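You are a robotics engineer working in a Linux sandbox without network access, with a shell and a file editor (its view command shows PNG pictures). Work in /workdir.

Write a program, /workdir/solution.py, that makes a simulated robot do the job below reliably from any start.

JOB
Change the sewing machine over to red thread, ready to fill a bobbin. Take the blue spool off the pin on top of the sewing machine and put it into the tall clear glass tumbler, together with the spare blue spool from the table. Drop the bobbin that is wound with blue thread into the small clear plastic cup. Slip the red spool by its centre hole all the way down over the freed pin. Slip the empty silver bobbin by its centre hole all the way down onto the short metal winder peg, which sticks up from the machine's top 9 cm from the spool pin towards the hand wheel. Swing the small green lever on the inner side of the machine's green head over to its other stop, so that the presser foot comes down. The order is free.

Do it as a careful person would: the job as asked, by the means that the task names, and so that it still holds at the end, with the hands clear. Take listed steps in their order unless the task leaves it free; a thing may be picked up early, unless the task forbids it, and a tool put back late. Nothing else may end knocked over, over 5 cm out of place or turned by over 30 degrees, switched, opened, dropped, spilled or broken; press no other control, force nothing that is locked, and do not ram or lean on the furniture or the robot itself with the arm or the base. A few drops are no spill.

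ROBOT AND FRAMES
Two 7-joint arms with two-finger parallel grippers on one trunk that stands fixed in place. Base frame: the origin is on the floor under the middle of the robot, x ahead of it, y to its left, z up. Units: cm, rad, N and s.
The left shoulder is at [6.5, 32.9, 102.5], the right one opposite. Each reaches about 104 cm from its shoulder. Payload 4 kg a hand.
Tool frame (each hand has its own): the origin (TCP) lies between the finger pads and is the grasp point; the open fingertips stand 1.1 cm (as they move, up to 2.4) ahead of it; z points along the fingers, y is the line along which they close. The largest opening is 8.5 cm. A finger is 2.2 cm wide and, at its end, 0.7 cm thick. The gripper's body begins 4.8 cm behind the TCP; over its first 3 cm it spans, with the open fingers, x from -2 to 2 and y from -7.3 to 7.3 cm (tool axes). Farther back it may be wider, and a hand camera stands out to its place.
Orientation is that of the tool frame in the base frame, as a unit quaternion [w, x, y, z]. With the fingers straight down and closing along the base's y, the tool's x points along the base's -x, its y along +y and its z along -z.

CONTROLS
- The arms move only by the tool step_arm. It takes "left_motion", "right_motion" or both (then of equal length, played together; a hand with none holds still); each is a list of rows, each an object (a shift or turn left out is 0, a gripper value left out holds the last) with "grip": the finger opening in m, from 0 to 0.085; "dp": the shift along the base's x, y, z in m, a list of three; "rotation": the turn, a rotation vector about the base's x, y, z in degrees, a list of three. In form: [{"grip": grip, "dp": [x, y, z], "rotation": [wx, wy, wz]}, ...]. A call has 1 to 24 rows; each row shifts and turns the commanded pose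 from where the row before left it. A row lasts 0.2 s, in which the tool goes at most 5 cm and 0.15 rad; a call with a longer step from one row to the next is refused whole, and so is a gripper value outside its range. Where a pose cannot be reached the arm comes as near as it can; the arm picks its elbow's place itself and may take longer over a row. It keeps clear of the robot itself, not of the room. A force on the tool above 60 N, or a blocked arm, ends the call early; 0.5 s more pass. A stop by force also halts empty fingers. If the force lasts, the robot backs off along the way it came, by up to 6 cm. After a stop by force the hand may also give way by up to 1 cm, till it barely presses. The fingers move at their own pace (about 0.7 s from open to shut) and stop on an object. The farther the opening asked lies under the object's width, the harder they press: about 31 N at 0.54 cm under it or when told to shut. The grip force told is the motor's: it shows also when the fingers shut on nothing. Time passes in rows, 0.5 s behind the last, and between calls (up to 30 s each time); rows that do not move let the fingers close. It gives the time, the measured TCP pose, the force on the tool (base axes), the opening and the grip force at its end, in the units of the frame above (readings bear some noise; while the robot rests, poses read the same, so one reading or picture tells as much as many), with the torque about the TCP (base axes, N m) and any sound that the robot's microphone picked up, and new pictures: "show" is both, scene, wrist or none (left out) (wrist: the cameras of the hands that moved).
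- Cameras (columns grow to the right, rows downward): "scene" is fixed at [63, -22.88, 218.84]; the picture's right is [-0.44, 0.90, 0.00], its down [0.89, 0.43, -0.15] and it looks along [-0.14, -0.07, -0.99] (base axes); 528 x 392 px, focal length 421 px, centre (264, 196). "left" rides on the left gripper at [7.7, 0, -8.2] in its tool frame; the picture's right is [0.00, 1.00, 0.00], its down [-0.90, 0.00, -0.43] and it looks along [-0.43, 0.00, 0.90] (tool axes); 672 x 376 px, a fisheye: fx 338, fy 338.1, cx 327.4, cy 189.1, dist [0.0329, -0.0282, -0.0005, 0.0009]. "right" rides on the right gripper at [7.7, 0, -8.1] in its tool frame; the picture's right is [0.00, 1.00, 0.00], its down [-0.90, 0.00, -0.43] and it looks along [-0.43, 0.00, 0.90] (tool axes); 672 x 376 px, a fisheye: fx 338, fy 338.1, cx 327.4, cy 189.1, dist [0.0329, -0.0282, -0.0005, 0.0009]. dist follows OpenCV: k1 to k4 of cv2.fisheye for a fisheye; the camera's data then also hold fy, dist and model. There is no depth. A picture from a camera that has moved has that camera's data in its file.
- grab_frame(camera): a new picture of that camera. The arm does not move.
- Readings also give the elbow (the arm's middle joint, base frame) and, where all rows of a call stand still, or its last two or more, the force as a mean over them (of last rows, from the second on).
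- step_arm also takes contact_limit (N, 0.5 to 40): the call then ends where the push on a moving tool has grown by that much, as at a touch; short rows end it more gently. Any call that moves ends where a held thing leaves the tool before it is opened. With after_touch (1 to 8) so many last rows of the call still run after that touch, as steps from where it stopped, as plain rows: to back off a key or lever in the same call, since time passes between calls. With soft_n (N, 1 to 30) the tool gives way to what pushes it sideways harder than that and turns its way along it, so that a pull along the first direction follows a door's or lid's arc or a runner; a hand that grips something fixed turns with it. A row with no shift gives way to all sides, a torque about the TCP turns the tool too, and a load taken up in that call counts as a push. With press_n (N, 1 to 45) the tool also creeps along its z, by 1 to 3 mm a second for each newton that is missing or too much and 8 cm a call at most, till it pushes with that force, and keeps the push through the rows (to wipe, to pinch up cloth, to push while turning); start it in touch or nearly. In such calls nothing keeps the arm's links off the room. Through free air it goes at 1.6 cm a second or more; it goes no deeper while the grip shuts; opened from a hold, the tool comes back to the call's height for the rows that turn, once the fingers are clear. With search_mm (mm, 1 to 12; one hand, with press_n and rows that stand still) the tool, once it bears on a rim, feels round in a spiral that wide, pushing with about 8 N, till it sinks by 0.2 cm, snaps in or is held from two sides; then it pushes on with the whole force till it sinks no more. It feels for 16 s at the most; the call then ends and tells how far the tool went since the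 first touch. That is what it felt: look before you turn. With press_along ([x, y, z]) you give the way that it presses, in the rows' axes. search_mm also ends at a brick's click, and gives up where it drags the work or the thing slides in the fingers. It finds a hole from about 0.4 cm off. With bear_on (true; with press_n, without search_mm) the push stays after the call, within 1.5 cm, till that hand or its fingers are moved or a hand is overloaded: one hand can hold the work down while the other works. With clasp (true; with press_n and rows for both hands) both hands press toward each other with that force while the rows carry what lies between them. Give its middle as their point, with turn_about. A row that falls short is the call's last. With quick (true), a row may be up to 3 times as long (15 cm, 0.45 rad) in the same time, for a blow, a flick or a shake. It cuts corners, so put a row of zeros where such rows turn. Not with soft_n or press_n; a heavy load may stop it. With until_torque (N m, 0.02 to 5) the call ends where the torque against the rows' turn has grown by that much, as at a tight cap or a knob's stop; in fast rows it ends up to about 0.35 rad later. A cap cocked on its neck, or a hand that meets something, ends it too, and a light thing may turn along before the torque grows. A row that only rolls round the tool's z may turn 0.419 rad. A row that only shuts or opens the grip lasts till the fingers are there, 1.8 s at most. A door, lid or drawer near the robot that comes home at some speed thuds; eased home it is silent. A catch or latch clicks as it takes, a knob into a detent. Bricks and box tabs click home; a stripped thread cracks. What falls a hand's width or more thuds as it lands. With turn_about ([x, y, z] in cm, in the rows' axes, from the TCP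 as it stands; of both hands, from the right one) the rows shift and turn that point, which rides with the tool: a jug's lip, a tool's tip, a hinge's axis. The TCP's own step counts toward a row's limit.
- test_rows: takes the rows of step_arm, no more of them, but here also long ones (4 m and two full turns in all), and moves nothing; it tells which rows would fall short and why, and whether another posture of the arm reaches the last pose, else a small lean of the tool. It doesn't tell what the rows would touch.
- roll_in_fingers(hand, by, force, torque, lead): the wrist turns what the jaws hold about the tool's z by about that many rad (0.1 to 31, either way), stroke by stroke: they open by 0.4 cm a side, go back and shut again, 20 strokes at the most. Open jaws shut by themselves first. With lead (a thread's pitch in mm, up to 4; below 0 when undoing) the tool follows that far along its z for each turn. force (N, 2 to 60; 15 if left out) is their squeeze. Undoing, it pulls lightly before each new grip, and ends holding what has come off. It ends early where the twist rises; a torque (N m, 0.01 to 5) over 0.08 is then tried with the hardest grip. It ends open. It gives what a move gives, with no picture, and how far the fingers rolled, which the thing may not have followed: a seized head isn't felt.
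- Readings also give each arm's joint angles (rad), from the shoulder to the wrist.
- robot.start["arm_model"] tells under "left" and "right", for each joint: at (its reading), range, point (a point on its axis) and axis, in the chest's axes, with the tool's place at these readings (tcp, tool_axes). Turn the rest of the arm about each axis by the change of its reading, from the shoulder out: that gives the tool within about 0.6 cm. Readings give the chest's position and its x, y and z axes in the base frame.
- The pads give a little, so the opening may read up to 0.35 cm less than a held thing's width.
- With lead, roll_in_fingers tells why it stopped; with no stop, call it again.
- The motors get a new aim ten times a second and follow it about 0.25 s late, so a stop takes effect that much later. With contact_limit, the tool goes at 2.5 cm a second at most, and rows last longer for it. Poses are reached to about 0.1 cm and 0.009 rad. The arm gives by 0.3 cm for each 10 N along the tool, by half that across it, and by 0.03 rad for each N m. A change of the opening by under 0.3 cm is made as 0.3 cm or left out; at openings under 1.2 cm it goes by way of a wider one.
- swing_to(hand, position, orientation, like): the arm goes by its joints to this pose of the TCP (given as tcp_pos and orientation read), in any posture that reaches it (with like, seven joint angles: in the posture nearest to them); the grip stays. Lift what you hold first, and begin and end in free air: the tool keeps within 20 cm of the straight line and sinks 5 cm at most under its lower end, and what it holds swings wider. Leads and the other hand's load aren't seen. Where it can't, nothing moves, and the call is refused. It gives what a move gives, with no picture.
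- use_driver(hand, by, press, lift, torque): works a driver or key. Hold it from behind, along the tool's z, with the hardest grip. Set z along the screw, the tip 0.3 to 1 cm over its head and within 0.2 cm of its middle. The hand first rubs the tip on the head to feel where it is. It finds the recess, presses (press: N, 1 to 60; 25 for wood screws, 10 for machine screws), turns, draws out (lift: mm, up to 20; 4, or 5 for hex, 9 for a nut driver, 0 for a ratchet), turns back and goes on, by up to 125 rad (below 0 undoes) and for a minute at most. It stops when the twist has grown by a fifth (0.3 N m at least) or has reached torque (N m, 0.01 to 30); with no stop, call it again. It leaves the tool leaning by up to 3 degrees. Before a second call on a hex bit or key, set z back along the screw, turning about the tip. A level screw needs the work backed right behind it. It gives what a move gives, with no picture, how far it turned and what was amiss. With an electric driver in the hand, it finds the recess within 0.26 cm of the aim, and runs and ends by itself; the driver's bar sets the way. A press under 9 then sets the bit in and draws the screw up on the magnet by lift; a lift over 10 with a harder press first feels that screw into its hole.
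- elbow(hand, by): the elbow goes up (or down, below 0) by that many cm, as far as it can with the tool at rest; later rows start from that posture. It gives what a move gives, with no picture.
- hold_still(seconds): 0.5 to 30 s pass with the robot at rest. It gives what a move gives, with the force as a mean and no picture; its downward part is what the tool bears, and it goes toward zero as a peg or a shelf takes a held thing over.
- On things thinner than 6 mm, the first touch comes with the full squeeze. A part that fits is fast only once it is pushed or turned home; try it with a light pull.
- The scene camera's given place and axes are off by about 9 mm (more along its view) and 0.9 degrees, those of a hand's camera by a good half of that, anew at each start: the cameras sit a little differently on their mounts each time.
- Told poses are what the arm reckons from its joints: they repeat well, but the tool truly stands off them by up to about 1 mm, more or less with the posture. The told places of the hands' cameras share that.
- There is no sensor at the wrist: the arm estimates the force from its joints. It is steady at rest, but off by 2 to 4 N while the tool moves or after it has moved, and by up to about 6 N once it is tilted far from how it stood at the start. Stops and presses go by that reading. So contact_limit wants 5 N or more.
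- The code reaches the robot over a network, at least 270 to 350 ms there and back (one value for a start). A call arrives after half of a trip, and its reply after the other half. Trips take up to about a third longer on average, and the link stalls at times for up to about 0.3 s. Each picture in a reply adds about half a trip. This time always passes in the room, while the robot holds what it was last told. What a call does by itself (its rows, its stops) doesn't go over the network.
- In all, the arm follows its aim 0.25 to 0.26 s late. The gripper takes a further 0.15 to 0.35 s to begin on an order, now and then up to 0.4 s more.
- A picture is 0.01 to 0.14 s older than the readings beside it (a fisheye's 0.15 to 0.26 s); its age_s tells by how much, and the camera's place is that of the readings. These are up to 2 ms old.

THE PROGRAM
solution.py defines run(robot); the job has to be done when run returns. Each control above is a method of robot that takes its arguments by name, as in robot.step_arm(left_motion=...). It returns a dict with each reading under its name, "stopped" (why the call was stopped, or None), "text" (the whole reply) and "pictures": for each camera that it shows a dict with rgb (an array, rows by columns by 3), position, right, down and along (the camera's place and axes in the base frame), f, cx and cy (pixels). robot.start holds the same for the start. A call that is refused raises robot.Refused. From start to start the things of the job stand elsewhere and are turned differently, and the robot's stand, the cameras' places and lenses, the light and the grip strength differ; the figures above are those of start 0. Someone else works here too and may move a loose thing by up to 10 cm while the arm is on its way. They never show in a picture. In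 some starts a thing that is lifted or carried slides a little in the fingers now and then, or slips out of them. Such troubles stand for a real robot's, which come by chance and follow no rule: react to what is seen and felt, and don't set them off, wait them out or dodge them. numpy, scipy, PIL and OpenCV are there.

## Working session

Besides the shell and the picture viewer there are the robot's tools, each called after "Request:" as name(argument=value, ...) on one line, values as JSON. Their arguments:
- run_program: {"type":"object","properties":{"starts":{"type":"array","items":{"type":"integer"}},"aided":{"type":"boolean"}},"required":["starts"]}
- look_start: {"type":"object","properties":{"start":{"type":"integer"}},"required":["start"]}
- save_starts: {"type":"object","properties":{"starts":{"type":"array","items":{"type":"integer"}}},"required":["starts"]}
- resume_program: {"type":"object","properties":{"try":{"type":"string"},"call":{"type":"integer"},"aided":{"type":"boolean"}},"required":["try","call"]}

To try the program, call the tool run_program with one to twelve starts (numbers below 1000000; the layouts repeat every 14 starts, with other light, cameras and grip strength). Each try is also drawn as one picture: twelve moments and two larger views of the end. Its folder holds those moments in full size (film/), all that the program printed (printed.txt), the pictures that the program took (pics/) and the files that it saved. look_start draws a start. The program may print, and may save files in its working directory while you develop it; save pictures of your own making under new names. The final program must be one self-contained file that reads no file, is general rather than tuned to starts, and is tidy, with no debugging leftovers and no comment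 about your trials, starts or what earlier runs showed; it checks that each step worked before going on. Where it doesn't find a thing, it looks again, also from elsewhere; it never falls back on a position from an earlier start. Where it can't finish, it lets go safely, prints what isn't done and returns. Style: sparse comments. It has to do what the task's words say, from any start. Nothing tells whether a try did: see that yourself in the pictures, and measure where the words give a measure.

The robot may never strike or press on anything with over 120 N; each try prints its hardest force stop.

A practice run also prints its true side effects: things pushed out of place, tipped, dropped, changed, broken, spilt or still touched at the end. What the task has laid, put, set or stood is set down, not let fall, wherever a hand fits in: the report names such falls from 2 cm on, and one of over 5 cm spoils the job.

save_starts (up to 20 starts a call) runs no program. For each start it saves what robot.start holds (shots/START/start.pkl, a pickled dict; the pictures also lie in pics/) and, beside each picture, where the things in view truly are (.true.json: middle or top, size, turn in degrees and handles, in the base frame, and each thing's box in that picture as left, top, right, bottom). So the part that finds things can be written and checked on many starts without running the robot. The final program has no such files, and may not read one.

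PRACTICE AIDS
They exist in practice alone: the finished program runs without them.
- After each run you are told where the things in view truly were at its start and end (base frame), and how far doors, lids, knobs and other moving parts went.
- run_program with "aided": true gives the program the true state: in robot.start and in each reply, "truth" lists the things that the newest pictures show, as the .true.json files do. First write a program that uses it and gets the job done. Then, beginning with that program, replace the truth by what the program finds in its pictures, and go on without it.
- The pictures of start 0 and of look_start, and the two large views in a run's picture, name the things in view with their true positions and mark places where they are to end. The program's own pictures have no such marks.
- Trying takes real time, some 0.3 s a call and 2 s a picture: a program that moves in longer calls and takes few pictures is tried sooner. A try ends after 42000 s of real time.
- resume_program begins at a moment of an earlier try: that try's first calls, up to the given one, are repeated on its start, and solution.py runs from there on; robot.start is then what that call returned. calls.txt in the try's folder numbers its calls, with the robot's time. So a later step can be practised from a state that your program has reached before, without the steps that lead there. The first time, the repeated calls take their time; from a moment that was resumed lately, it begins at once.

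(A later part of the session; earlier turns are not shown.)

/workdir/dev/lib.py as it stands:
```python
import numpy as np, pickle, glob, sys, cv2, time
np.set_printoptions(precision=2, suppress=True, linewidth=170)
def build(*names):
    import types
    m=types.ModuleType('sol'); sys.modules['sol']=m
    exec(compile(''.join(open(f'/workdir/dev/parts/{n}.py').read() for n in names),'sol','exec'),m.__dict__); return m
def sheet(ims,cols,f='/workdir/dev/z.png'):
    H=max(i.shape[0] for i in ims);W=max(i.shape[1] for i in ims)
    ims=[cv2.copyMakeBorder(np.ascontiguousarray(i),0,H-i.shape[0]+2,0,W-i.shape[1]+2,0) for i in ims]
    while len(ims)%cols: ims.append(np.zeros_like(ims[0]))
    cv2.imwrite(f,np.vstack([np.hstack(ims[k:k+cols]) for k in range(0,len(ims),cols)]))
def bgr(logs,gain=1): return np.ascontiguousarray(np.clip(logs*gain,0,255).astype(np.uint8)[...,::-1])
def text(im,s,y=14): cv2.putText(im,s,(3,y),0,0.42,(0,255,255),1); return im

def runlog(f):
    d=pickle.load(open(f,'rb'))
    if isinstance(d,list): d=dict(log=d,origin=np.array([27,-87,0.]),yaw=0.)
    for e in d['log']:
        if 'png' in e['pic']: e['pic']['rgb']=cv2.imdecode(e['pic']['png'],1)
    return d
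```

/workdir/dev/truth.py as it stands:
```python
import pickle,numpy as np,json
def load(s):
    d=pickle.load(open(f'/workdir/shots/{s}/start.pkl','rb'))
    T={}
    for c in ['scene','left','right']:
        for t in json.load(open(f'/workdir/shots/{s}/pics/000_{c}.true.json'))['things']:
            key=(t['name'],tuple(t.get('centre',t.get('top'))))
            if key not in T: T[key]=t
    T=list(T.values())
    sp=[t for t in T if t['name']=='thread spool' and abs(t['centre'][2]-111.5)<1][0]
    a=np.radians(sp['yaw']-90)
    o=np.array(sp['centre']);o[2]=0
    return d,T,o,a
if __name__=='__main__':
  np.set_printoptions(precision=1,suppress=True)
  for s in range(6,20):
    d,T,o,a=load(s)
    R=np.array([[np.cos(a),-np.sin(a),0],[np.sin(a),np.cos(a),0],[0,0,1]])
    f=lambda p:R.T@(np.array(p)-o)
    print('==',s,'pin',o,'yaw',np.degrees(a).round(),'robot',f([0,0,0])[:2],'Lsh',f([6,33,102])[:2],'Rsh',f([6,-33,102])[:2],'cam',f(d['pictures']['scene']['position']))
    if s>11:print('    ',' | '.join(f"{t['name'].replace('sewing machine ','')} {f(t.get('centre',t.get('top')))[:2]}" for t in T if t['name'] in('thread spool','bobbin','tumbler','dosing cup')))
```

```bash
cd /workdir/dev; cat a8.py a5.py tum.py; ls /workdir/runs; cat /workdir/runs/013_start0/printed.txt | head -150
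```

```text
from lib import *
from truth import load
import json
from scipy.spatial.transform import Rotation as R
S=build('00_head','10_pic','20_kin','25_see')
def cases():
    for f in sys.argv[1:]:
        if f=='shots':
            for s in range(40):
                d,T,o,a=load(s)
                for side in ('left','right'):
                    w,x,y,z=d[side+'_orientation']
                    yield f'{s}{side}',S.World(o,a),S.Picture(d['pictures'][side],hand=(np.array(d[side+'_tcp_pos']),R.from_quat([x,y,z,w]).as_matrix(),8.5)),T
        else:
            d=runlog(f)
            for k,e in enumerate(d['log']):
                if e['tag'] in ('view','hover','survey','after','tumbler','cup','trouble'):
                    yield f'{f[8:-8]}:{k}{e["tag"]}',S.World(d['origin'],d['yaw']),S.Picture(e['pic'],hand=(*e['pose'],e['opening'])),e['truth']
rows=[]
for tag,W,p,T in cases():
    for name,kind in (('tumbler',S.TUMBLER),('dosing cup',S.CUP),('thread spool',S.RED_SPOOL),('bobbin',S.BLUE_BOBBIN)):
        true=[np.array(t['centre']) for t in T if t['name']==name and t['centre'][2]<80.2+kind.height/2]
        places,sc=S.ring_places(p,W,kind.rim or kind.radius,80+kind.height,(-28,62,5,42))
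        hit=set()
        for c,r in list(zip(places,sc))[:8]:
            th,fit=S.settle(p,S.Thing(kind,c-kind.height/2*S.UP),S.sliding(0.3))
            dd=[np.linalg.norm(th.centre-t) for t in true]
            ok=bool(dd) and min(dd)<1.5
            if ok: hit.add(int(np.argmin(dd)))
            lk=S.looks(p,th) if kind.hole else None
            rows.append(dict(tag=tag,kind=name,ok=ok,ring=r,fit=fit,at=W.to_machine(th.centre),dist=np.linalg.norm(th.top-p.position),looks=lk,shown=p.shows(S.outline(th,p.position)[0][:48]).mean()))
        for k,t in enumerate(true):
            th=S.Thing(kind,t); sh=p.shows(S.outline(th,p.position)[0][:48]).mean(); dist=np.linalg.norm(th.top-p.position)
            if k not in hit and sh>0.7 and dist<52: print('MISSED',tag,name,W.to_machine(t),round(dist),sh.round(2))
pickle.dump(rows,open('rows.pkl','wb'))
for name in ('tumbler','dosing cup','thread spool','bobbin'):
    print('=====',name)
    fmt=lambda r:f"{r['tag']:26s} ring {r['ring']:.2f} fit {r['fit']:.2f} shown {r['shown']:.2f} d {r['dist']:.0f} at {r['at'][:2].round()} "+(f"face {r['looks'][0]} hole {(r['looks'][1]-r['looks'][0]).mean():.2f} side {r['looks'][2]}" if r['looks'] else '')
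    good=sorted([r for r in rows if r['kind']==name and r['ok'] and r['shown']>0.7],key=lambda r:r['fit']+r['ring']); print(len(good),'true; worst:')
    for r in good[:7]: print('   ',fmt(r))
    print(' false:')
    for r in sorted([r for r in rows if r['kind']==name and not r['ok'] and r['shown']>0.7],key=lambda r:-r['fit']-r['ring'])[:9]: print('   ',fmt(r))
from lib import *
from truth import load
S=build('00_head','10_pic','20_kin','25_see')
for s in range(40):
    d,T,o,a=load(s); W=S.World(o,a); p=S.Picture(d['pictures']['scene'])
    t=time.time(); sc,oo,y=S.find_machine(p)
    print(s,round(float(sc),2),W.to_machine(oo)[:2],round((np.degrees(y-a)+180)%360-180,1),round(time.time()-t,1))
import numpy as np,itertools
w=3.3;a=2.36
P=[]
for b in np.arange(0,3.8,.15):
    for x in(-1.1,1.1):P.append((x,w/2+.72,a-b))
    if b>.6:
        for x in(-.75,.75):P.append((x,w/2+1.42,a-b))
for b,o in zip(np.linspace(3.9,4.7,9),np.linspace(1.42,3,9)):
    for x in(-1.35,1.35):P.append((x,w/2+o,a-b))
for b in np.arange(4.7,8,.2):
    for x in(-1.35,1.35):
        for y in np.arange(2.2,4.7+(b-4.7)*.45,.3):P.append((x,y,a-b))
P=np.array(P)
def clear(t,g,hx,dep,s,drop):
    # spool axis through pad point (hx, a-0.5); that point lies dep below the spool's top
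    t,g=np.radians([t,g]);l=g-t
    ax=np.array([np.sin(l),np.cos(l)]);foot=np.array([s,81.5+drop+1.5*abs(np.sin(l))])
    H=foot+ax*(5-dep)
    X=np.array([np.cos(t),np.sin(t)]);Z=np.array([np.sin(t),-np.cos(t)])
    q=H+(P[:,:1]-hx)*X+(P[:,2:]-(a-.5))*Z
    r=np.hypot(q[:,0],P[:,1]);z=q[:,1]
    rin=3.17+.46*(np.minimum(z,89.2)-81.5)/7.7
    d=np.where(z<89.2,rin-r,np.where(r<rin,np.hypot(rin-r,z-89.2),np.hypot(np.maximum(r-4,0),z-89.2)))
    return d.min()
if __name__=='__main__':
 for s in(-1.55,1.6):
  for t in(-10,0,8,15,22,28,34):
   out=[]
   for drop in(0.3,0.8,1.4):
    best=max((clear(t,t+l,hx,.45,s,drop),l,hx) for l in ([0,5,10] if s<0 else [0]) for hx in(-.7,-.35,0,.35,.7))
    out.append('drop %.1f: %.2f lean %d hx %.2f'%(drop,*best))
   print(s,t,' | '.join(out))
003_start4
004_start4
005_start6
006_start6
007_start3
008_start3
009_start3
010_start3
011_start3
012_start3
013_start0
013_start1
013_start2
013_start5
014_start3
['used', 'tumbler', 'spare', 'wound', 'cup', 'red', 'empty']
survey done 24.5
  able [inf, np.float64(2.1)]
pick empty bobbin right az 300.0 q [-1.81 -1.01 -1.9   1.46 -0.17  1.07 -1.38] real 3.6
  view empty bobbin off [0.   0.   0.02] tilt 0 yaw 95.0 op 3.29 F [-1.1 -0.3 -2.1] t 29.9
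  hover empty bobbin off [0.   0.   0.02] tilt 0 yaw 95.0 op 3.29 F [-0.3 -0.5 -3. ] t 32.0
  gripped empty bobbin off [ 0.09 -0.05  0.01] tilt 0 yaw 95.0 op 2.07 F [ 0.  -0.2 -3.1] t 36.0
      in tool [-0.7  -0.05  2.15] 
  lifted empty bobbin off [ 0.12 -0.   -0.01] tilt 0 yaw 95.0 op 2.07 F [ 0.7  0.2 -3.3] t 38.1
      in tool [-0.74 -0.1   2.16] 
slip az 240.0 [-2.46 -0.8  -1.63  1.22 -0.03  1.66 -1.37]
  above empty bobbin off [-0.07  0.02 -0.04] tilt 0 yaw 35.0 op 2.07 F [-3.5 -1.8 -0.8] t 43.1
      in tool [-0.75 -0.03  2.2 ] 
  beside empty bobbin off [-0.04  0.11  0.01] tilt 0 yaw 35.0 op 2.07 F [-2.9 -3.4 -3.1] t 44.8
      in tool [-0.79 -0.01  2.1 ] 
  over empty bobbin off [ 0.02 -0.04  0.04] tilt 0 yaw 35.0 op 2.07 F [-1.8 -2.2 -2.8] t 47.1
      in tool [-0.74 -0.05  2.09] 
   tap 0 [0.16 0.  ] [ 0.19  0.07 -0.11] [-1.2 -2.2  4.3] 50.2
   tap 1 [0. 0.] [-0.01  0.05 -0.33] [-1.9 -1.9  3.6] 53.2
  in empty bobbin off [ 0.01 -0.04 -0.05] tilt 0 yaw 35.0 op 2.07 F [-1.9 -1.9  3.6] t 53.2
      in tool [-0.8  -0.04  2.16] 
   press [0.03 0.02 0.1 ] [-1.4 -2.1  7.8]
   press [ 0.03  0.04 -0.01] [-1.  -3.1 11. ]
   press [ 0.03  0.04 -0.03] [-2.1 -1.1 14.1]
  down empty bobbin off [-0.02 -0.07  0.04] tilt 0 yaw 36.0 op 2.07 F [-1.4 -3.   0.5] t 60.4
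      in tool [-0.71 -0.03  2.12] 
  released empty bobbin off [-0.02 -0.07  0.04] tilt 0 yaw 36.0 op 2.68 F [-3.1 -1.3 -1.9] t 62.3
  after empty bobbin off [-0.02 -0.07  0.04] tilt 0 yaw 36.0 op 2.68 F [-2.1 -2.4 -2. ] t 65.3
  able [inf, inf]
  able [inf, inf]
  able [inf, inf]
  able [inf, inf]
  able [inf, np.float64(7.5)]
pick blue spool right az 315.0 q [-2.32 -1.03 -2.11  1.04 -0.3   1.   -0.96] real 5.3
  view blue spool off [0. 0. 0.] tilt 0 yaw -9.0 op 4.28 F [ 1.6 -2.8 -0.5] t 71.5
  hover blue spool off [0. 0. 0.] tilt 0 yaw -9.0 op 4.28 F [ 0.   0.3 -1.3] t 73.2
  gripped blue spool off [ 0.08 -0.05  0.02] tilt 0 yaw -9.0 op 3.08 F [ 1.   0.7 -2.7] t 77.7
      in tool [-1.8  -0.02  3.48] 
  lifted blue spool off [ 0.12 -0.01  0.04] tilt 0 yaw -9.0 op 3.08 F [ 0.4 -0.4 -4.1] t 81.2
      in tool [-1.79 -0.08  3.47] 
tumbler az 0.0 [-2.77 -1.1  -2.25  0.5  -0.78  1.18  0.02]
  tumbler tumbler off [0. 0. 0.] tilt 0 yaw 84.0 op 3.08 F [-0.4  0.  -1. ] t 88.7
  down blue spool off [ 0.05  0.03 -0.  ] tilt 8 yaw 37.0 op 3.08 F [2.6 0.6 1.3] t 93.7
      in tool [-1.74 -0.11  3.5 ] 
  released blue spool off [-0.15 -0.07 -1.5 ] tilt 1 yaw 37.0 op 3.19 F [3.7 0.1 2.2] t 95.7
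  after blue spool off [0. 0. 0.] tilt 0 yaw 37.0 op 3.29 F [ 1.6 -0.4 -1.1] t 99.0
  after tumbler off [-0.1  0.   0. ] tilt 0 yaw 83.0 op 3.29 F [ 1.6 -0.4 -1.1] t 99.0
  in tumbler [-1.4 -0.1  3.7]
pick blue spool right az 270.0 q [-2.33 -0.84 -1.37  1.12 -0.28  1.54 -0.89] real 5.5
  view blue spool off [0. 0. 0.] tilt 0 yaw 90.0 op 4.28 F [-0.4 -1.7 -3. ] t 105.9
  hover blue spool off [0. 0. 0.] tilt 0 yaw 90.0 op 4.28 F [-1.1 -0.5 -5.1] t 107.7
  gripped blue spool off [ 0.07 -0.03 -0.12] tilt 0 yaw 91.0 op 2.68 F [-3.4 -2.8 -3.4] t 112.4
      in tool [-0.92 -0.07  1.92] 
  lifted blue spool off [-0.04 -0.02 -0.  ] tilt 0 yaw 91.0 op 2.68 F [-0.6 -0.6 -2.9] t 114.7
      in tool [-0.9  -0.04  1.93] 
  above blue spool off [-0.09  0.03  0.02] tilt 0 yaw 91.0 op 2.68 F [-1.5 -1.1 -4.3] t 119.2
      in tool [-0.92  0.01  1.88] 
  released blue spool off [-0.01 -0.04 -0.07] tilt 0 yaw 90.0 op 4.08 F [-0.3 -1.7 -2.9] t 124.1
  able [inf, inf]
  able [inf, inf]
  able [inf, inf]
  able [inf, inf]
  able [inf, np.float64(7.9)]
pick blue spool right az 270.0 q [-1.77 -1.13 -1.45  1.68 -0.59  1.44 -1.24] real 2.8
  view blue spool off [-0.01 -0.04 -0.07] tilt 0 yaw 90.0 op 4.41 F [-0.9 -1.7 -3.5] t 129.8
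  hover blue spool off [-0.01 -0.04 -0.07] tilt 0 yaw 90.0 op 4.41 F [ 1.  -2.1 -0.3] t 131.7
  gripped blue spool off [ 0.04 -0.06 -0.19] tilt 1 yaw 90.0 op 2.68 F [ 0.8 -0.4 -1.8] t 136.3
      in tool [-0.46 -0.04  3.76] 
  lifted blue spool off [-0.05 -0.03 -0.03] tilt 1 yaw 90.0 op 2.68 F [-0.3 -0.5 -2.8] t 139.0
      in tool [-0.45  0.01  3.8 ] 
tumbler az 0.0 [-2.77 -1.13 -2.22  0.49 -0.81  1.13  0.02]
  tumbler tumbler off [-0.1  0.   0. ] tilt 0 yaw 83.0 op 2.68 F [ 1.8 -2.2 -0.4] t 148.6
  down blue spool off [0.07 0.13 0.16] tilt 1 yaw 180.0 op 2.68 F [ 1.5  0.4 -0.1] t 153.6
      in tool [-0.32 -0.17  3.66] 
  released blue spool off [-0.1  0.1 -1.5] tilt 0 yaw 179.0 op 3.29 F [ 1.5  0.4 -0.1] t 155.6
  after blue spool off [0. 0. 0.] tilt 0 yaw 179.0 op 3.29 F [ 4.7  0.1 -1.5] t 158.2
  after tumbler off [-0.1  0.   0. ] tilt 0 yaw 83.0 op 3.29 F [ 4.7  0.1 -1.5] t 158.2
  in tumbler [1.5 0.2 3.7]
  able [inf, inf]
  able [inf, inf]
  able [inf, np.float64(5.0)]
pick blue bobbin right az 345.0 q [-2.53 -0.94 -2.15  1.2  -0.8   0.76  0.07] real 2.0
  view blue bobbin off [0.   0.   0.02] tilt 0 yaw -78.0 op 3.29 F [ 0.6 -1.8 -0.8] t 161.9
  hover blue bobbin off [0.   0.   0.02] tilt 0 yaw -78.0 op 3.29 F [ 1.1 -0.2  0.5] t 163.8
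  gripped blue bobbin off [ 0.02  0.14 -0.03] tilt 0 yaw -74.0 op 1.84 F [ 1.3  0.8 -0.8] t 167.9
      in tool [-0.65 -0.14  2.17] 
  lifted blue bobbin off [-0.03 -0.01  0.02] tilt 0 yaw -74.0 op 1.84 F [ 1.2 -1.4 -3.6] t 170.8
      in tool [-0.66 -0.12  2.14] 
  cup cup off [0. 0. 0.] tilt 0 yaw -104.0 op 1.84 F [ 1.5 -0.7 -1.8] t 184.2
  released blue bobbin off [-0.25 -0.82 -3.97] tilt 0 yaw -114.0 op 2.53 F [ 0.6 -1.9 -0.5] t 188.2
  after blue bobbin off [0. 0. 0.] tilt 0 yaw -114.0 op 2.53 F [ 1.2 -0.5 -2.4] t 190.7
  after cup off [-0.1  0.1  0. ] tilt 0 yaw -104.0 op 2.53 F [ 1.2 -0.5 -2.4] t 190.7
  able [inf, np.float64(1.9)]
pick red spool right az 270.0 q [ 1.26  0.97  0.99  1.28 -0.04  1.56 -1.97] real 5.2
  view red spool off [0. 0. 0.] tilt 0 yaw 103.0 op 4.31 F [-1.6 -2.4 -3.2] t 197.2
  hover red spool off [0. 0. 0.] tilt 0 yaw 103.0 op 4.31 F [-1.2 -1.  -3.2] t 199.9
  gripped red spool off [-0.08  0.02 -0.09] tilt 0 yaw 102.0 op 2.93 F [-1.2 -1.8 -1.8] t 204.3
      in tool [-0.93  0.08  1.86] 
  lifted red spool off [ 0.02  0.02 -0.12] tilt 0 yaw 102.0 op 2.93 F [-1.7 -1.4 -2.3] t 206.6
      in tool [-0.95 -0.02  1.88] 
slip az 285.0 [ 0.9   0.33  1.18  1.46  0.42  1.19 -1.19]
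  above red spool off [0.03 0.04 0.03] tilt 0 yaw 117.0 op 2.93 F [-0.8 -2.4 -2.1] t 211.0
      in tool [-0.95 -0.06  1.84] 
  beside red spool off [0.12 0.03 0.03] tilt 0 yaw 117.0 op 2.93 F [-0.2 -1.4 -4. ] t 212.9
      in tool [-0.93 -0.15  1.86] 
  over red spool off [-0.05 -0.02 -0.03] tilt 0 yaw 117.0 op 2.93 F [-1.9 -0.3 -3.2] t 215.4
      in tool [-0.94 -0.09  1.89] 
   tap 0 [0.23 0.  ] [ 0.21  0.04 -0.03] [-3.2 -0.8  3.5] 218.7
   tap 1 [0. 0.] [ 0.01  0.02 -0.27] [-1.2 -3.5 -2.3] 222.0
  in red spool off [-0.12 -0.01 -0.03] tilt 0 yaw 117.0 op 2.93 F [-1.2 -3.5 -2.3] t 222.0
      in tool [-0.96 -0.03  1.87] 
  down red spool off [ 0.08 -0.07  0.02] tilt 0 yaw 117.0 op 2.93 F [-1.4 -1.9 -2. ] t 225.3
      in tool [-0.88 -0.09  1.92] 
  released red spool off [ 0.08 -0.07 -0.28] tilt 0 yaw 115.0 op 3.72 F [-1.6 -2.1 -2.1] t 227.2
  after red spool off [0. 0. 0.] tilt 0 yaw 115.0 op 3.72 F [-0.6 -2.2 -2.6] t 230.3
lever right [-75.  55.] [ 0.95  0.81  1.04  1.29  0.29  1.23 -1.53]
   [0.05 0.01 0.14] [-1.9 -0.8 -1.7] None [] [49.3]
   [0.03 0.03 0.14] [-2.1 -1.3 -1.7] None [] [39.4]
   [-0.02  0.01  0.18] [-1.2 -0.6 -1.9] None [] [29.8]
   [0.01 0.02 0.13] [-3.4 -1.4 -2.5] None [] [19.2]
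   [0.02 0.   0.18] [-2.5 -0.8 -1.1] None [] [9.5]
   [0.02 0.05 0.2 ] [-4.2 -0.2 -2.9] None [] [-0.0]
done 251.3
```

View /workdir/start0/pics/000_scene.png

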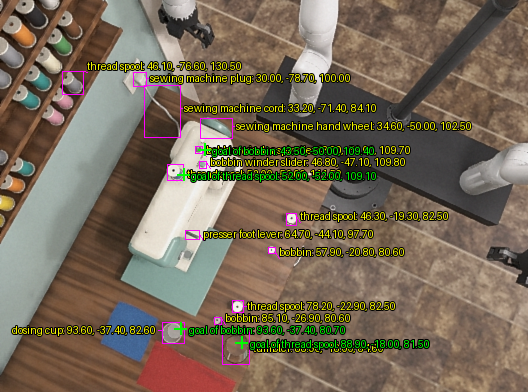

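```bash
cd /workdir/dev; cat > b1.py <<'E'
from lib import *
d=runlog(sys.argv[1]); L=d['log']
print(len(L),[ (k,e['tag']) for k,e in enumerate(L)])
idx=[int(a) for a in sys.argv[2:]]
sheet([text(bgr(L[k]['pic']['rgb']),f"{k} {L[k]['tag']}") for k in idx],3)
E
python3 b1.py ../runs/008_start3/log.pkl 0 1 2 3 4 5 6 7 8 9 10 11; python3 -c "
from lib import *
d=runlog('../runs/013_start1/log.pkl');print([(k,e['tag']) for k,e in enumerate(d['log'])])"; cat truth.txt | head -80
```

```text
53 [(0, 'view'), (1, 'hover'), (2, 'gripped'), (3, 'lifted'), (4, 'above'), (5, 'over'), (6, 'down'), (7, 'released'), (8, 'after'), (9, 'view'), (10, 'hover'), (11, 'gripped'), (12, 'lifted'), (13, 'tumbler'), (14, 'down'), (15, 'released'), (16, 'after'), (17, 'after'), (18, 'view'), (19, 'hover'), (20, 'gripped'), (21, 'lifted'), (22, 'above'), (23, 'released'), (24, 'view'), (25, 'hover'), (26, 'gripped'), (27, 'lifted'), (28, 'tumbler'), (29, 'down'), (30, 'released'), (31, 'after'), (32, 'after'), (33, 'view'), (34, 'hover'), (35, 'gripped'), (36, 'lifted'), (37, 'cup'), (38, 'released'), (39, 'after'), (40, 'after'), (41, 'view'), (42, 'hover'), (43, 'gripped'), (44, 'lifted'), (45, 'above'), (46, 'over'), (47, 'down'), (48, 'released'), (49, 'after'), (50, 'lever'), (51, 'lever'), (52, 'lever done')]
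[(0, 'machine'), (1, 'machine'), (2, 'machine'), (3, 'machine'), (4, 'survey'), (5, 'survey'), (6, 'survey'), (7, 'trouble'), (8, 'trouble'), (9, 'trouble'), (10, 'trouble'), (11, 'trouble'), (12, 'trouble'), (13, 'view'), (14, 'hover'), (15, 'gripped'), (16, 'lifted'), (17, 'above'), (18, 'beside'), (19, 'over'), (20, 'trouble'), (21, 'lever'), (22, 'lever'), (23, 'lever done')]
== start 0 L [37.38, 33.51, 112.9] R [17.35, -65.2, 112.94] cam [ 63.   -22.88 218.84] [-0.1361 -0.0658 -0.9885] 420.8 (392, 528, 3) chest [0.01, -0.01, 102.49]
    thread spool [52.0, -52.0, 111.5] [3.1, 2.7, 5.0] 90.0     
    tumbler [88.9, -18.0, 84.6] [8.0, 7.8, 9.2] 84.0     
    thread spool [78.2, -22.9, 82.5] [3.1, 2.7, 5.0] -9.0     
    bobbin [85.1, -26.9, 80.6] [2.1, 1.8, 1.2] -78.0     
    dosing cup [93.6, -37.4, 82.6] [6.0, 5.8, 5.2] -104.0     
    thread spool [46.3, -19.3, 82.5] [3.1, 2.7, 5.0] 103.0     
    spool pin [52.0, -52.0, 109.1] [3.2, 3.2] 180.0     
    bobbin [57.9, -20.8, 80.6] [2.1, 1.8, 1.2] 95.0     
    bobbin winder [43.5, -50.0, 109.4] [2.2, 2.2] 180.0     
    presser foot lever [64.7, -44.1, 97.7]   [[64.5, -41.7, 98.6]] [65.0, -46.0, 97.0] [1.0, 0.0, 0.0] 50.0 [0.0, 50.0]
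    sewing machine plug [30.0, -78.7, 100.0] [2.8, 3.2, 4.5] -180.0     
    sewing machine hand wheel [34.6, -50.0, 102.5]   [[34.5, -50.0, 102.5]] [36.0, -50.0, 102.5] [-1.0, 0.0, 0.0] -0.0 [0.0, 360.0]
    bobbin winder spindle [43.5, -50.0, 109.7]    [43.5, -50.0, 110.0] [0.0, 0.0, 1.0] 0.0 [0.0, 360.0]
    sewing machine cord [33.2, -71.4, 84.1]       
    bobbin winder slider [46.8, -47.1, 109.8]   [[46.8, -47.1, 110.0]]  [-1.0, 0.0, 0.0] 0.0 [0.0, 2.0]
    thread spool [46.1, -76.6, 130.5] [3.1, 2.7, 5.0] -169.0     
== start 1 L [37.36, 33.52, 112.95] R [37.33, -33.57, 112.94] cam [ 67.58  18.73 203.81] [-0.0751 -0.4174 -0.9056] 415.5 (392, 528, 3) chest [-0.01, 0.01, 102.47]
    thread spool [80.6, -42.4, 111.5] [3.1, 2.7, 5.0] 135.0     
    tumbler [64.6, -8.3, 84.6] [8.0, 7.8, 9.2] 132.0     
    thread spool [78.8, -4.8, 82.5] [3.1, 2.7, 5.0] 161.0     
    bobbin [88.4, -3.5, 80.6] [2.1, 1.8, 1.2] 135.0     
    dosing cup [84.5, 3.5, 82.6] [6.0, 5.8, 5.2] 65.0     
    thread spool [54.7, -18.6, 82.5] [3.1, 2.7, 5.0] -88.0     
    spool pin [80.6, -42.4, 109.1] [3.2, 3.2] -135.0     
    bobbin [61.6, -15.8, 80.6] [2.1, 1.8, 1.2] -40.0     
    bobbin winder [73.2, -47.0, 109.4] [2.2, 2.2] -135.0     
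    presser foot lever [84.0, -27.8, 97.7]   [[82.2, -26.3, 98.6]] [85.6, -29.0, 97.0] [0.71, 0.71, 0.0] 50.0 [0.0, 50.0]
    thimble [42.4, -35.4, 81.0] [1.9, 1.9, 2.1] 135.0     
    sewing machine speed dial [66.7, -42.0, 99.0]   [[66.1, -41.4, 99.0]] [67.5, -42.8, 99.0] [0.71, -0.71, 0.0] 55.0 [0.0, 110.0]
    sewing machine power switch [64.6, -44.1, 90.5]   [[64.3, -43.7, 90.2]] [65.4, -44.9, 91.0] [0.71, 0.71, 0.0] -0.0 [0.0, 50.0]
    sewing machine hand wheel [66.9, -53.3, 102.5]   [[66.8, -53.4, 102.5]] [67.9, -52.3, 102.5] [-0.71, -0.71, 0.0] -0.0 [0.0, 360.0]
    bobbin winder slider [73.5, -42.6, 109.8]   [[73.5, -42.6, 110.0]]  [-0.71, -0.71, 0.0] 0.0 [0.0, 2.0]
    bobbin winder spindle [73.2, -47.0, 109.7]    [73.2, -47.0, 110.0] [0.0, 0.0, 1.0] 0.0 [0.0, 360.0]
== start 2 L [37.42, 33.5, 113.0] R [16.4, -65.96, 112.88] cam [ 34.07  -5.74 215.43] [ 0.2174 -0.3379 -0.9157] 463.1 (392, 528, 3) chest [-0.01, -0.0, 102.47]
    thread spool [66.5, -63.6, 111.5] [3.1, 2.7, 5.0] 135.0     
    tumbler [54.7, -28.3, 84.6] [8.0, 7.8, 9.2] -110.0     
    thread spool [65.9, -23.1, 82.5] [3.1, 2.7, 5.0] -90.0     
    bobbin [70.3, -25.0, 80.6] [2.1, 1.8, 1.2] -138.0     
    dosing cup [75.4, -14.3, 82.6] [6.0, 5.8, 5.2] 58.0     
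    thread spool [40.0, -40.8, 82.5] [3.1, 2.7, 5.0] -164.0     
    spool pin [66.5, -63.6, 109.1] [3.2, 3.2] -135.0     
    bobbin [43.5, -35.4, 80.6] [2.1, 1.8, 1.2] -166.0     
    bobbin winder [59.0, -68.2, 109.4] [2.2, 2.2] -135.0     
    presser foot lever [69.9, -49.1, 97.7]   [[68.1, -47.5, 98.6]] [71.4, -50.2, 97.0] [0.71, 0.71, 0.0] 50.0 [0.0, 50.0]
    thimble [28.3, -56.6, 81.0] [1.9, 1.9, 2.1] 135.0     
    sewing machine hand wheel [52.7, -74.6, 102.5]   [[52.7, -74.6, 102.5]] [53.7, -73.5, 102.5] [-0.71, -0.71, 0.0] -0.0 [0.0, 360.0]
    sewing machine speed dial [52.6, -63.2, 99.0]   [[52.0, -62.6, 99.0]] [53.4, -64.0, 99.0] [0.71, -0.71, 0.0] 55.0 [0.0, 110.0]
    sewing machine power switch [50.5, -65.3, 90.5]   [[50.1, -65.0, 90.2]] [51.3, -66.1, 91.0] [0.71, 0.71, 0.0] -0.0 [0.0, 50.0]
    bobbin winder spindle [59.0, -68.2, 109.7]    [59.0, -68.2, 110.0] [0.0, 0.0, 1.0] 0.0 [0.0, 360.0]
    bobbin winder slider [59.3, -63.9, 109.8]   [[59.3, -63.9, 110.0]]  [-0.71, -0.71, 0.0] 0.0 [0.0, 2.0]
== start 3 L [37.36, 33.55, 112.9] R [6.2, -67.3, 112.96] cam [ 39.83 -13.52 222.99] [-0.0787 -0.44   -0.8945] 530.6 (392, 528, 3) chest [0.0, -0.0, 102.49]
    thread spool [27.0, -87.0, 111.5] [3.1, 2.7, 5.0] 90.0     
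    tumbler [39.8, -59.8, 84.6] [8.0, 7.8, 9.2] -176.0     
    thread spool [56.9, -56.0, 82.5] [3.1, 2.7, 5.0] -73.0     
    bobbin [63.3, -66.1, 80.6] [2.1, 1.8, 1.2] 96.0     
    dosing cup [65.4, -59.0, 82.6] [6.0, 5.8, 5.2] 169.0     
    thread spool [19.8, -51.7, 82.5] [3.1, 2.7, 5.0] 80.0     
    spool pin [27.0, -87.0, 109.1] [3.2, 3.2] 180.0     
    bobbin [36.2, -52.8, 80.6] [2.1, 1.8, 1.2] -55.0     
    bobbin winder [18.5, -85.0, 109.4] [2.2, 2.2] 180.0     
    presser foot lever [39.7, -79.1, 97.7]   [[39.5, -76.7, 98.6]] [40.0, -81.0, 97.0] [1.0, 0.0, 0.0] 50.0 [0.0, 50.0]
    sewing machine speed dial [17.5, -76.9, 99.0]   [[17.5, -76.0, 99.0]] [17.5, -78.0, 99.0] [0.0, -1.0, 0.0] 55.0 [0.0, 110.0]
    sewing machine hand wheel [9.6, -85.0, 102.5]   [[9.5, -85.0, 102.5]] [11.0, -85.0, 102.5] [-1.0, 0.0, 0.0] -0.0 [0.0, 360.0]
    bobbin winder slider [21.8, -82.1, 109.8]   [[21.8, -82.1, 110.0]]  [-1.0, 0.0, 0.0] 0.0 [0.0, 2.0]
    bobbin winder spindle [18.5, -85.0, 109.7]    [18.5, -85.0, 110.0] [0.0, 0.0, 1.0] 0.0 [0.0, 360.0]
    sewing machine power switch [14.5, -76.9, 90.5]   [[14.5, -76.4, 90.2]] [14.5, -78.0, 91.0] [1.0, 0.0, 0.0] -0.0 [0.0, 50.0]
    thimble [5.0, -55.0, 81.0] [1.9, 1.9, 2.1] 90.0     
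== start 4 L [37.38, 33.53, 112.93] R [16.37, -65.53, 112.92] cam [ 55.74  22.56 210.91] [-0.0621 -0.5552 -0.8294] 538.5 (392, 528, 3) chest [0.0, 0.0, 102.46]
    thread spool [47.0, -57.0, 111.5] [3.1, 2.7, 5.0] 90.0     
    tumbler [63.7, -22.8, 84.6] [8.0, 7.8, 9.2] 169.0     
    thread spool [72.0, -24.5, 82.5] [3.1, 2.7, 5.0] 80.0     
    bobbin [83.9, -26.7, 80.6] [2.1, 1.8, 1.2] -144.0     
    dosing cup [88.2, -43.0, 82.6] [6.0, 5.8, 5.2] -64.0     
    thread spool [44.2, -22.6, 82.5] [3.1, 2.7, 5.0] -134.0     
    spool pin [47.0, -57.0, 109.1] [3.2, 3.2] 180.0     
    bobbin [50.0, -29.4, 80.6] [2.1, 1.8, 1.2] 167.0     
    bobbin winder [38.5, -55.0, 109.4] [2.2, 2.2] 180.0     
    presser foot lever [59.7, -49.1, 97.7]   [[59.5, -46.7, 98.6]] [60.0, -51.0, 97.0] [1.0, 0.0, 0.0] 50.0 [0.0, 50.0]
    sewing machine hand wheel [29.6, -55.0, 102.5]   [[29.5, -55.0, 102.5]] [31.0, -55.0, 102.5] [-1.0, 0.0, 0.0] -0.0 [0.0, 360.0]
```

View /workdir/dev/z.png

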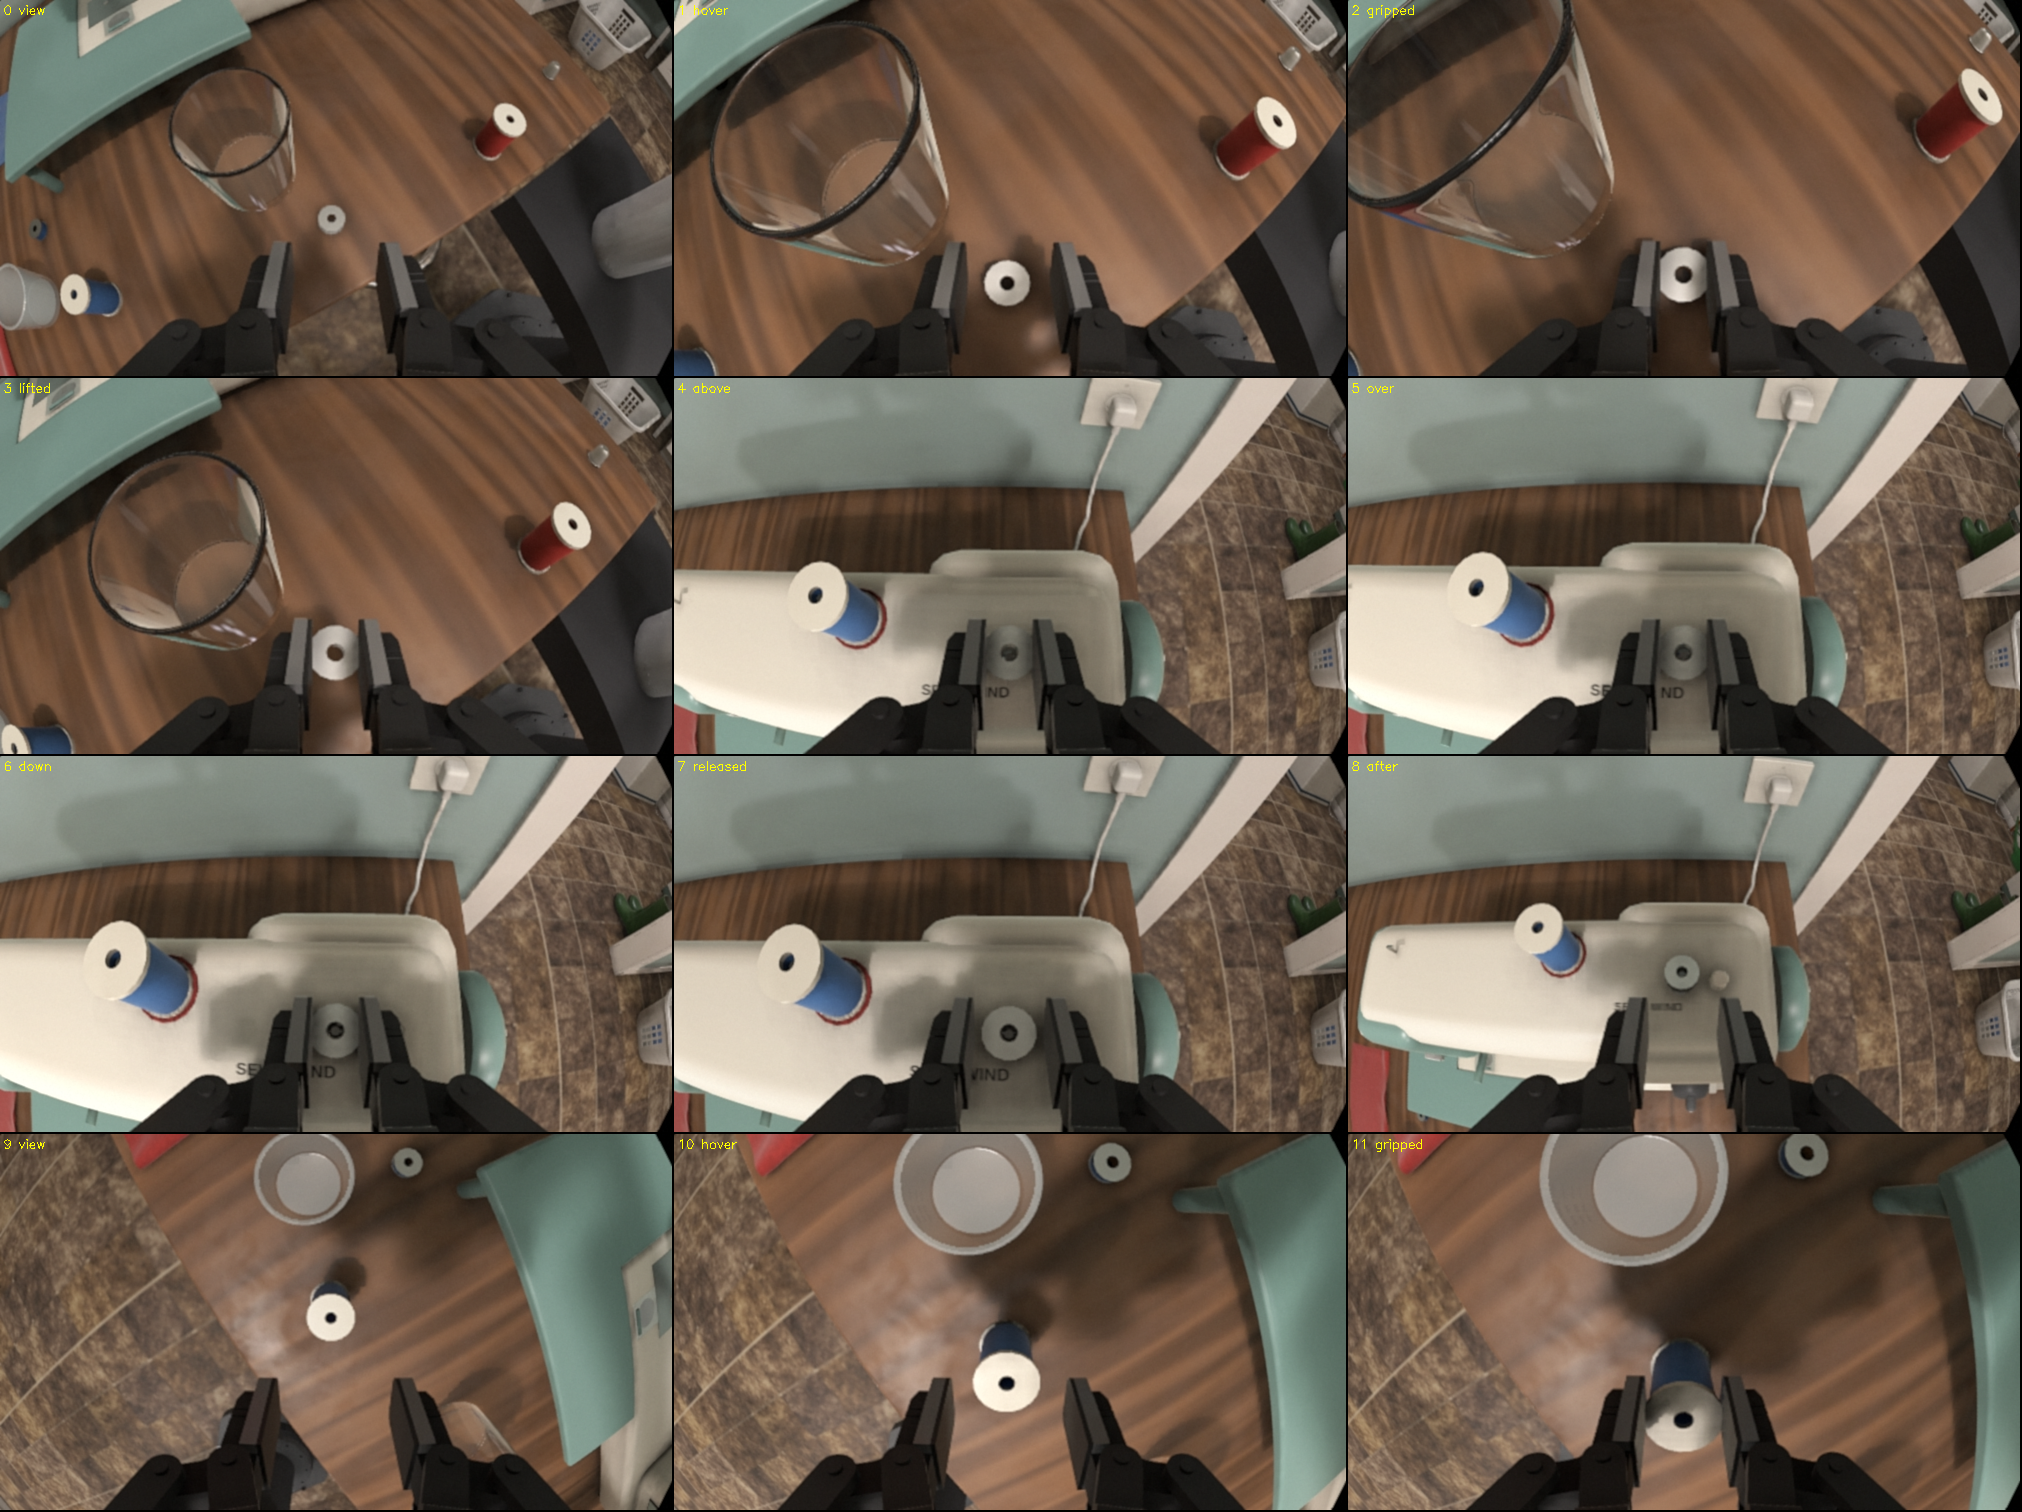

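```bash
cd /workdir/dev; python3 b1.py ../runs/008_start3/log.pkl 13 14 16 18 19 21 28 30 31 37 38 39 >/dev/null; cp z.png z2.png;  python3 b1.py ../runs/013_start1/log.pkl 0 1 2 3 4 5 6 18 19 21 22 23 > /dev/null
```

```text
(no output)
```

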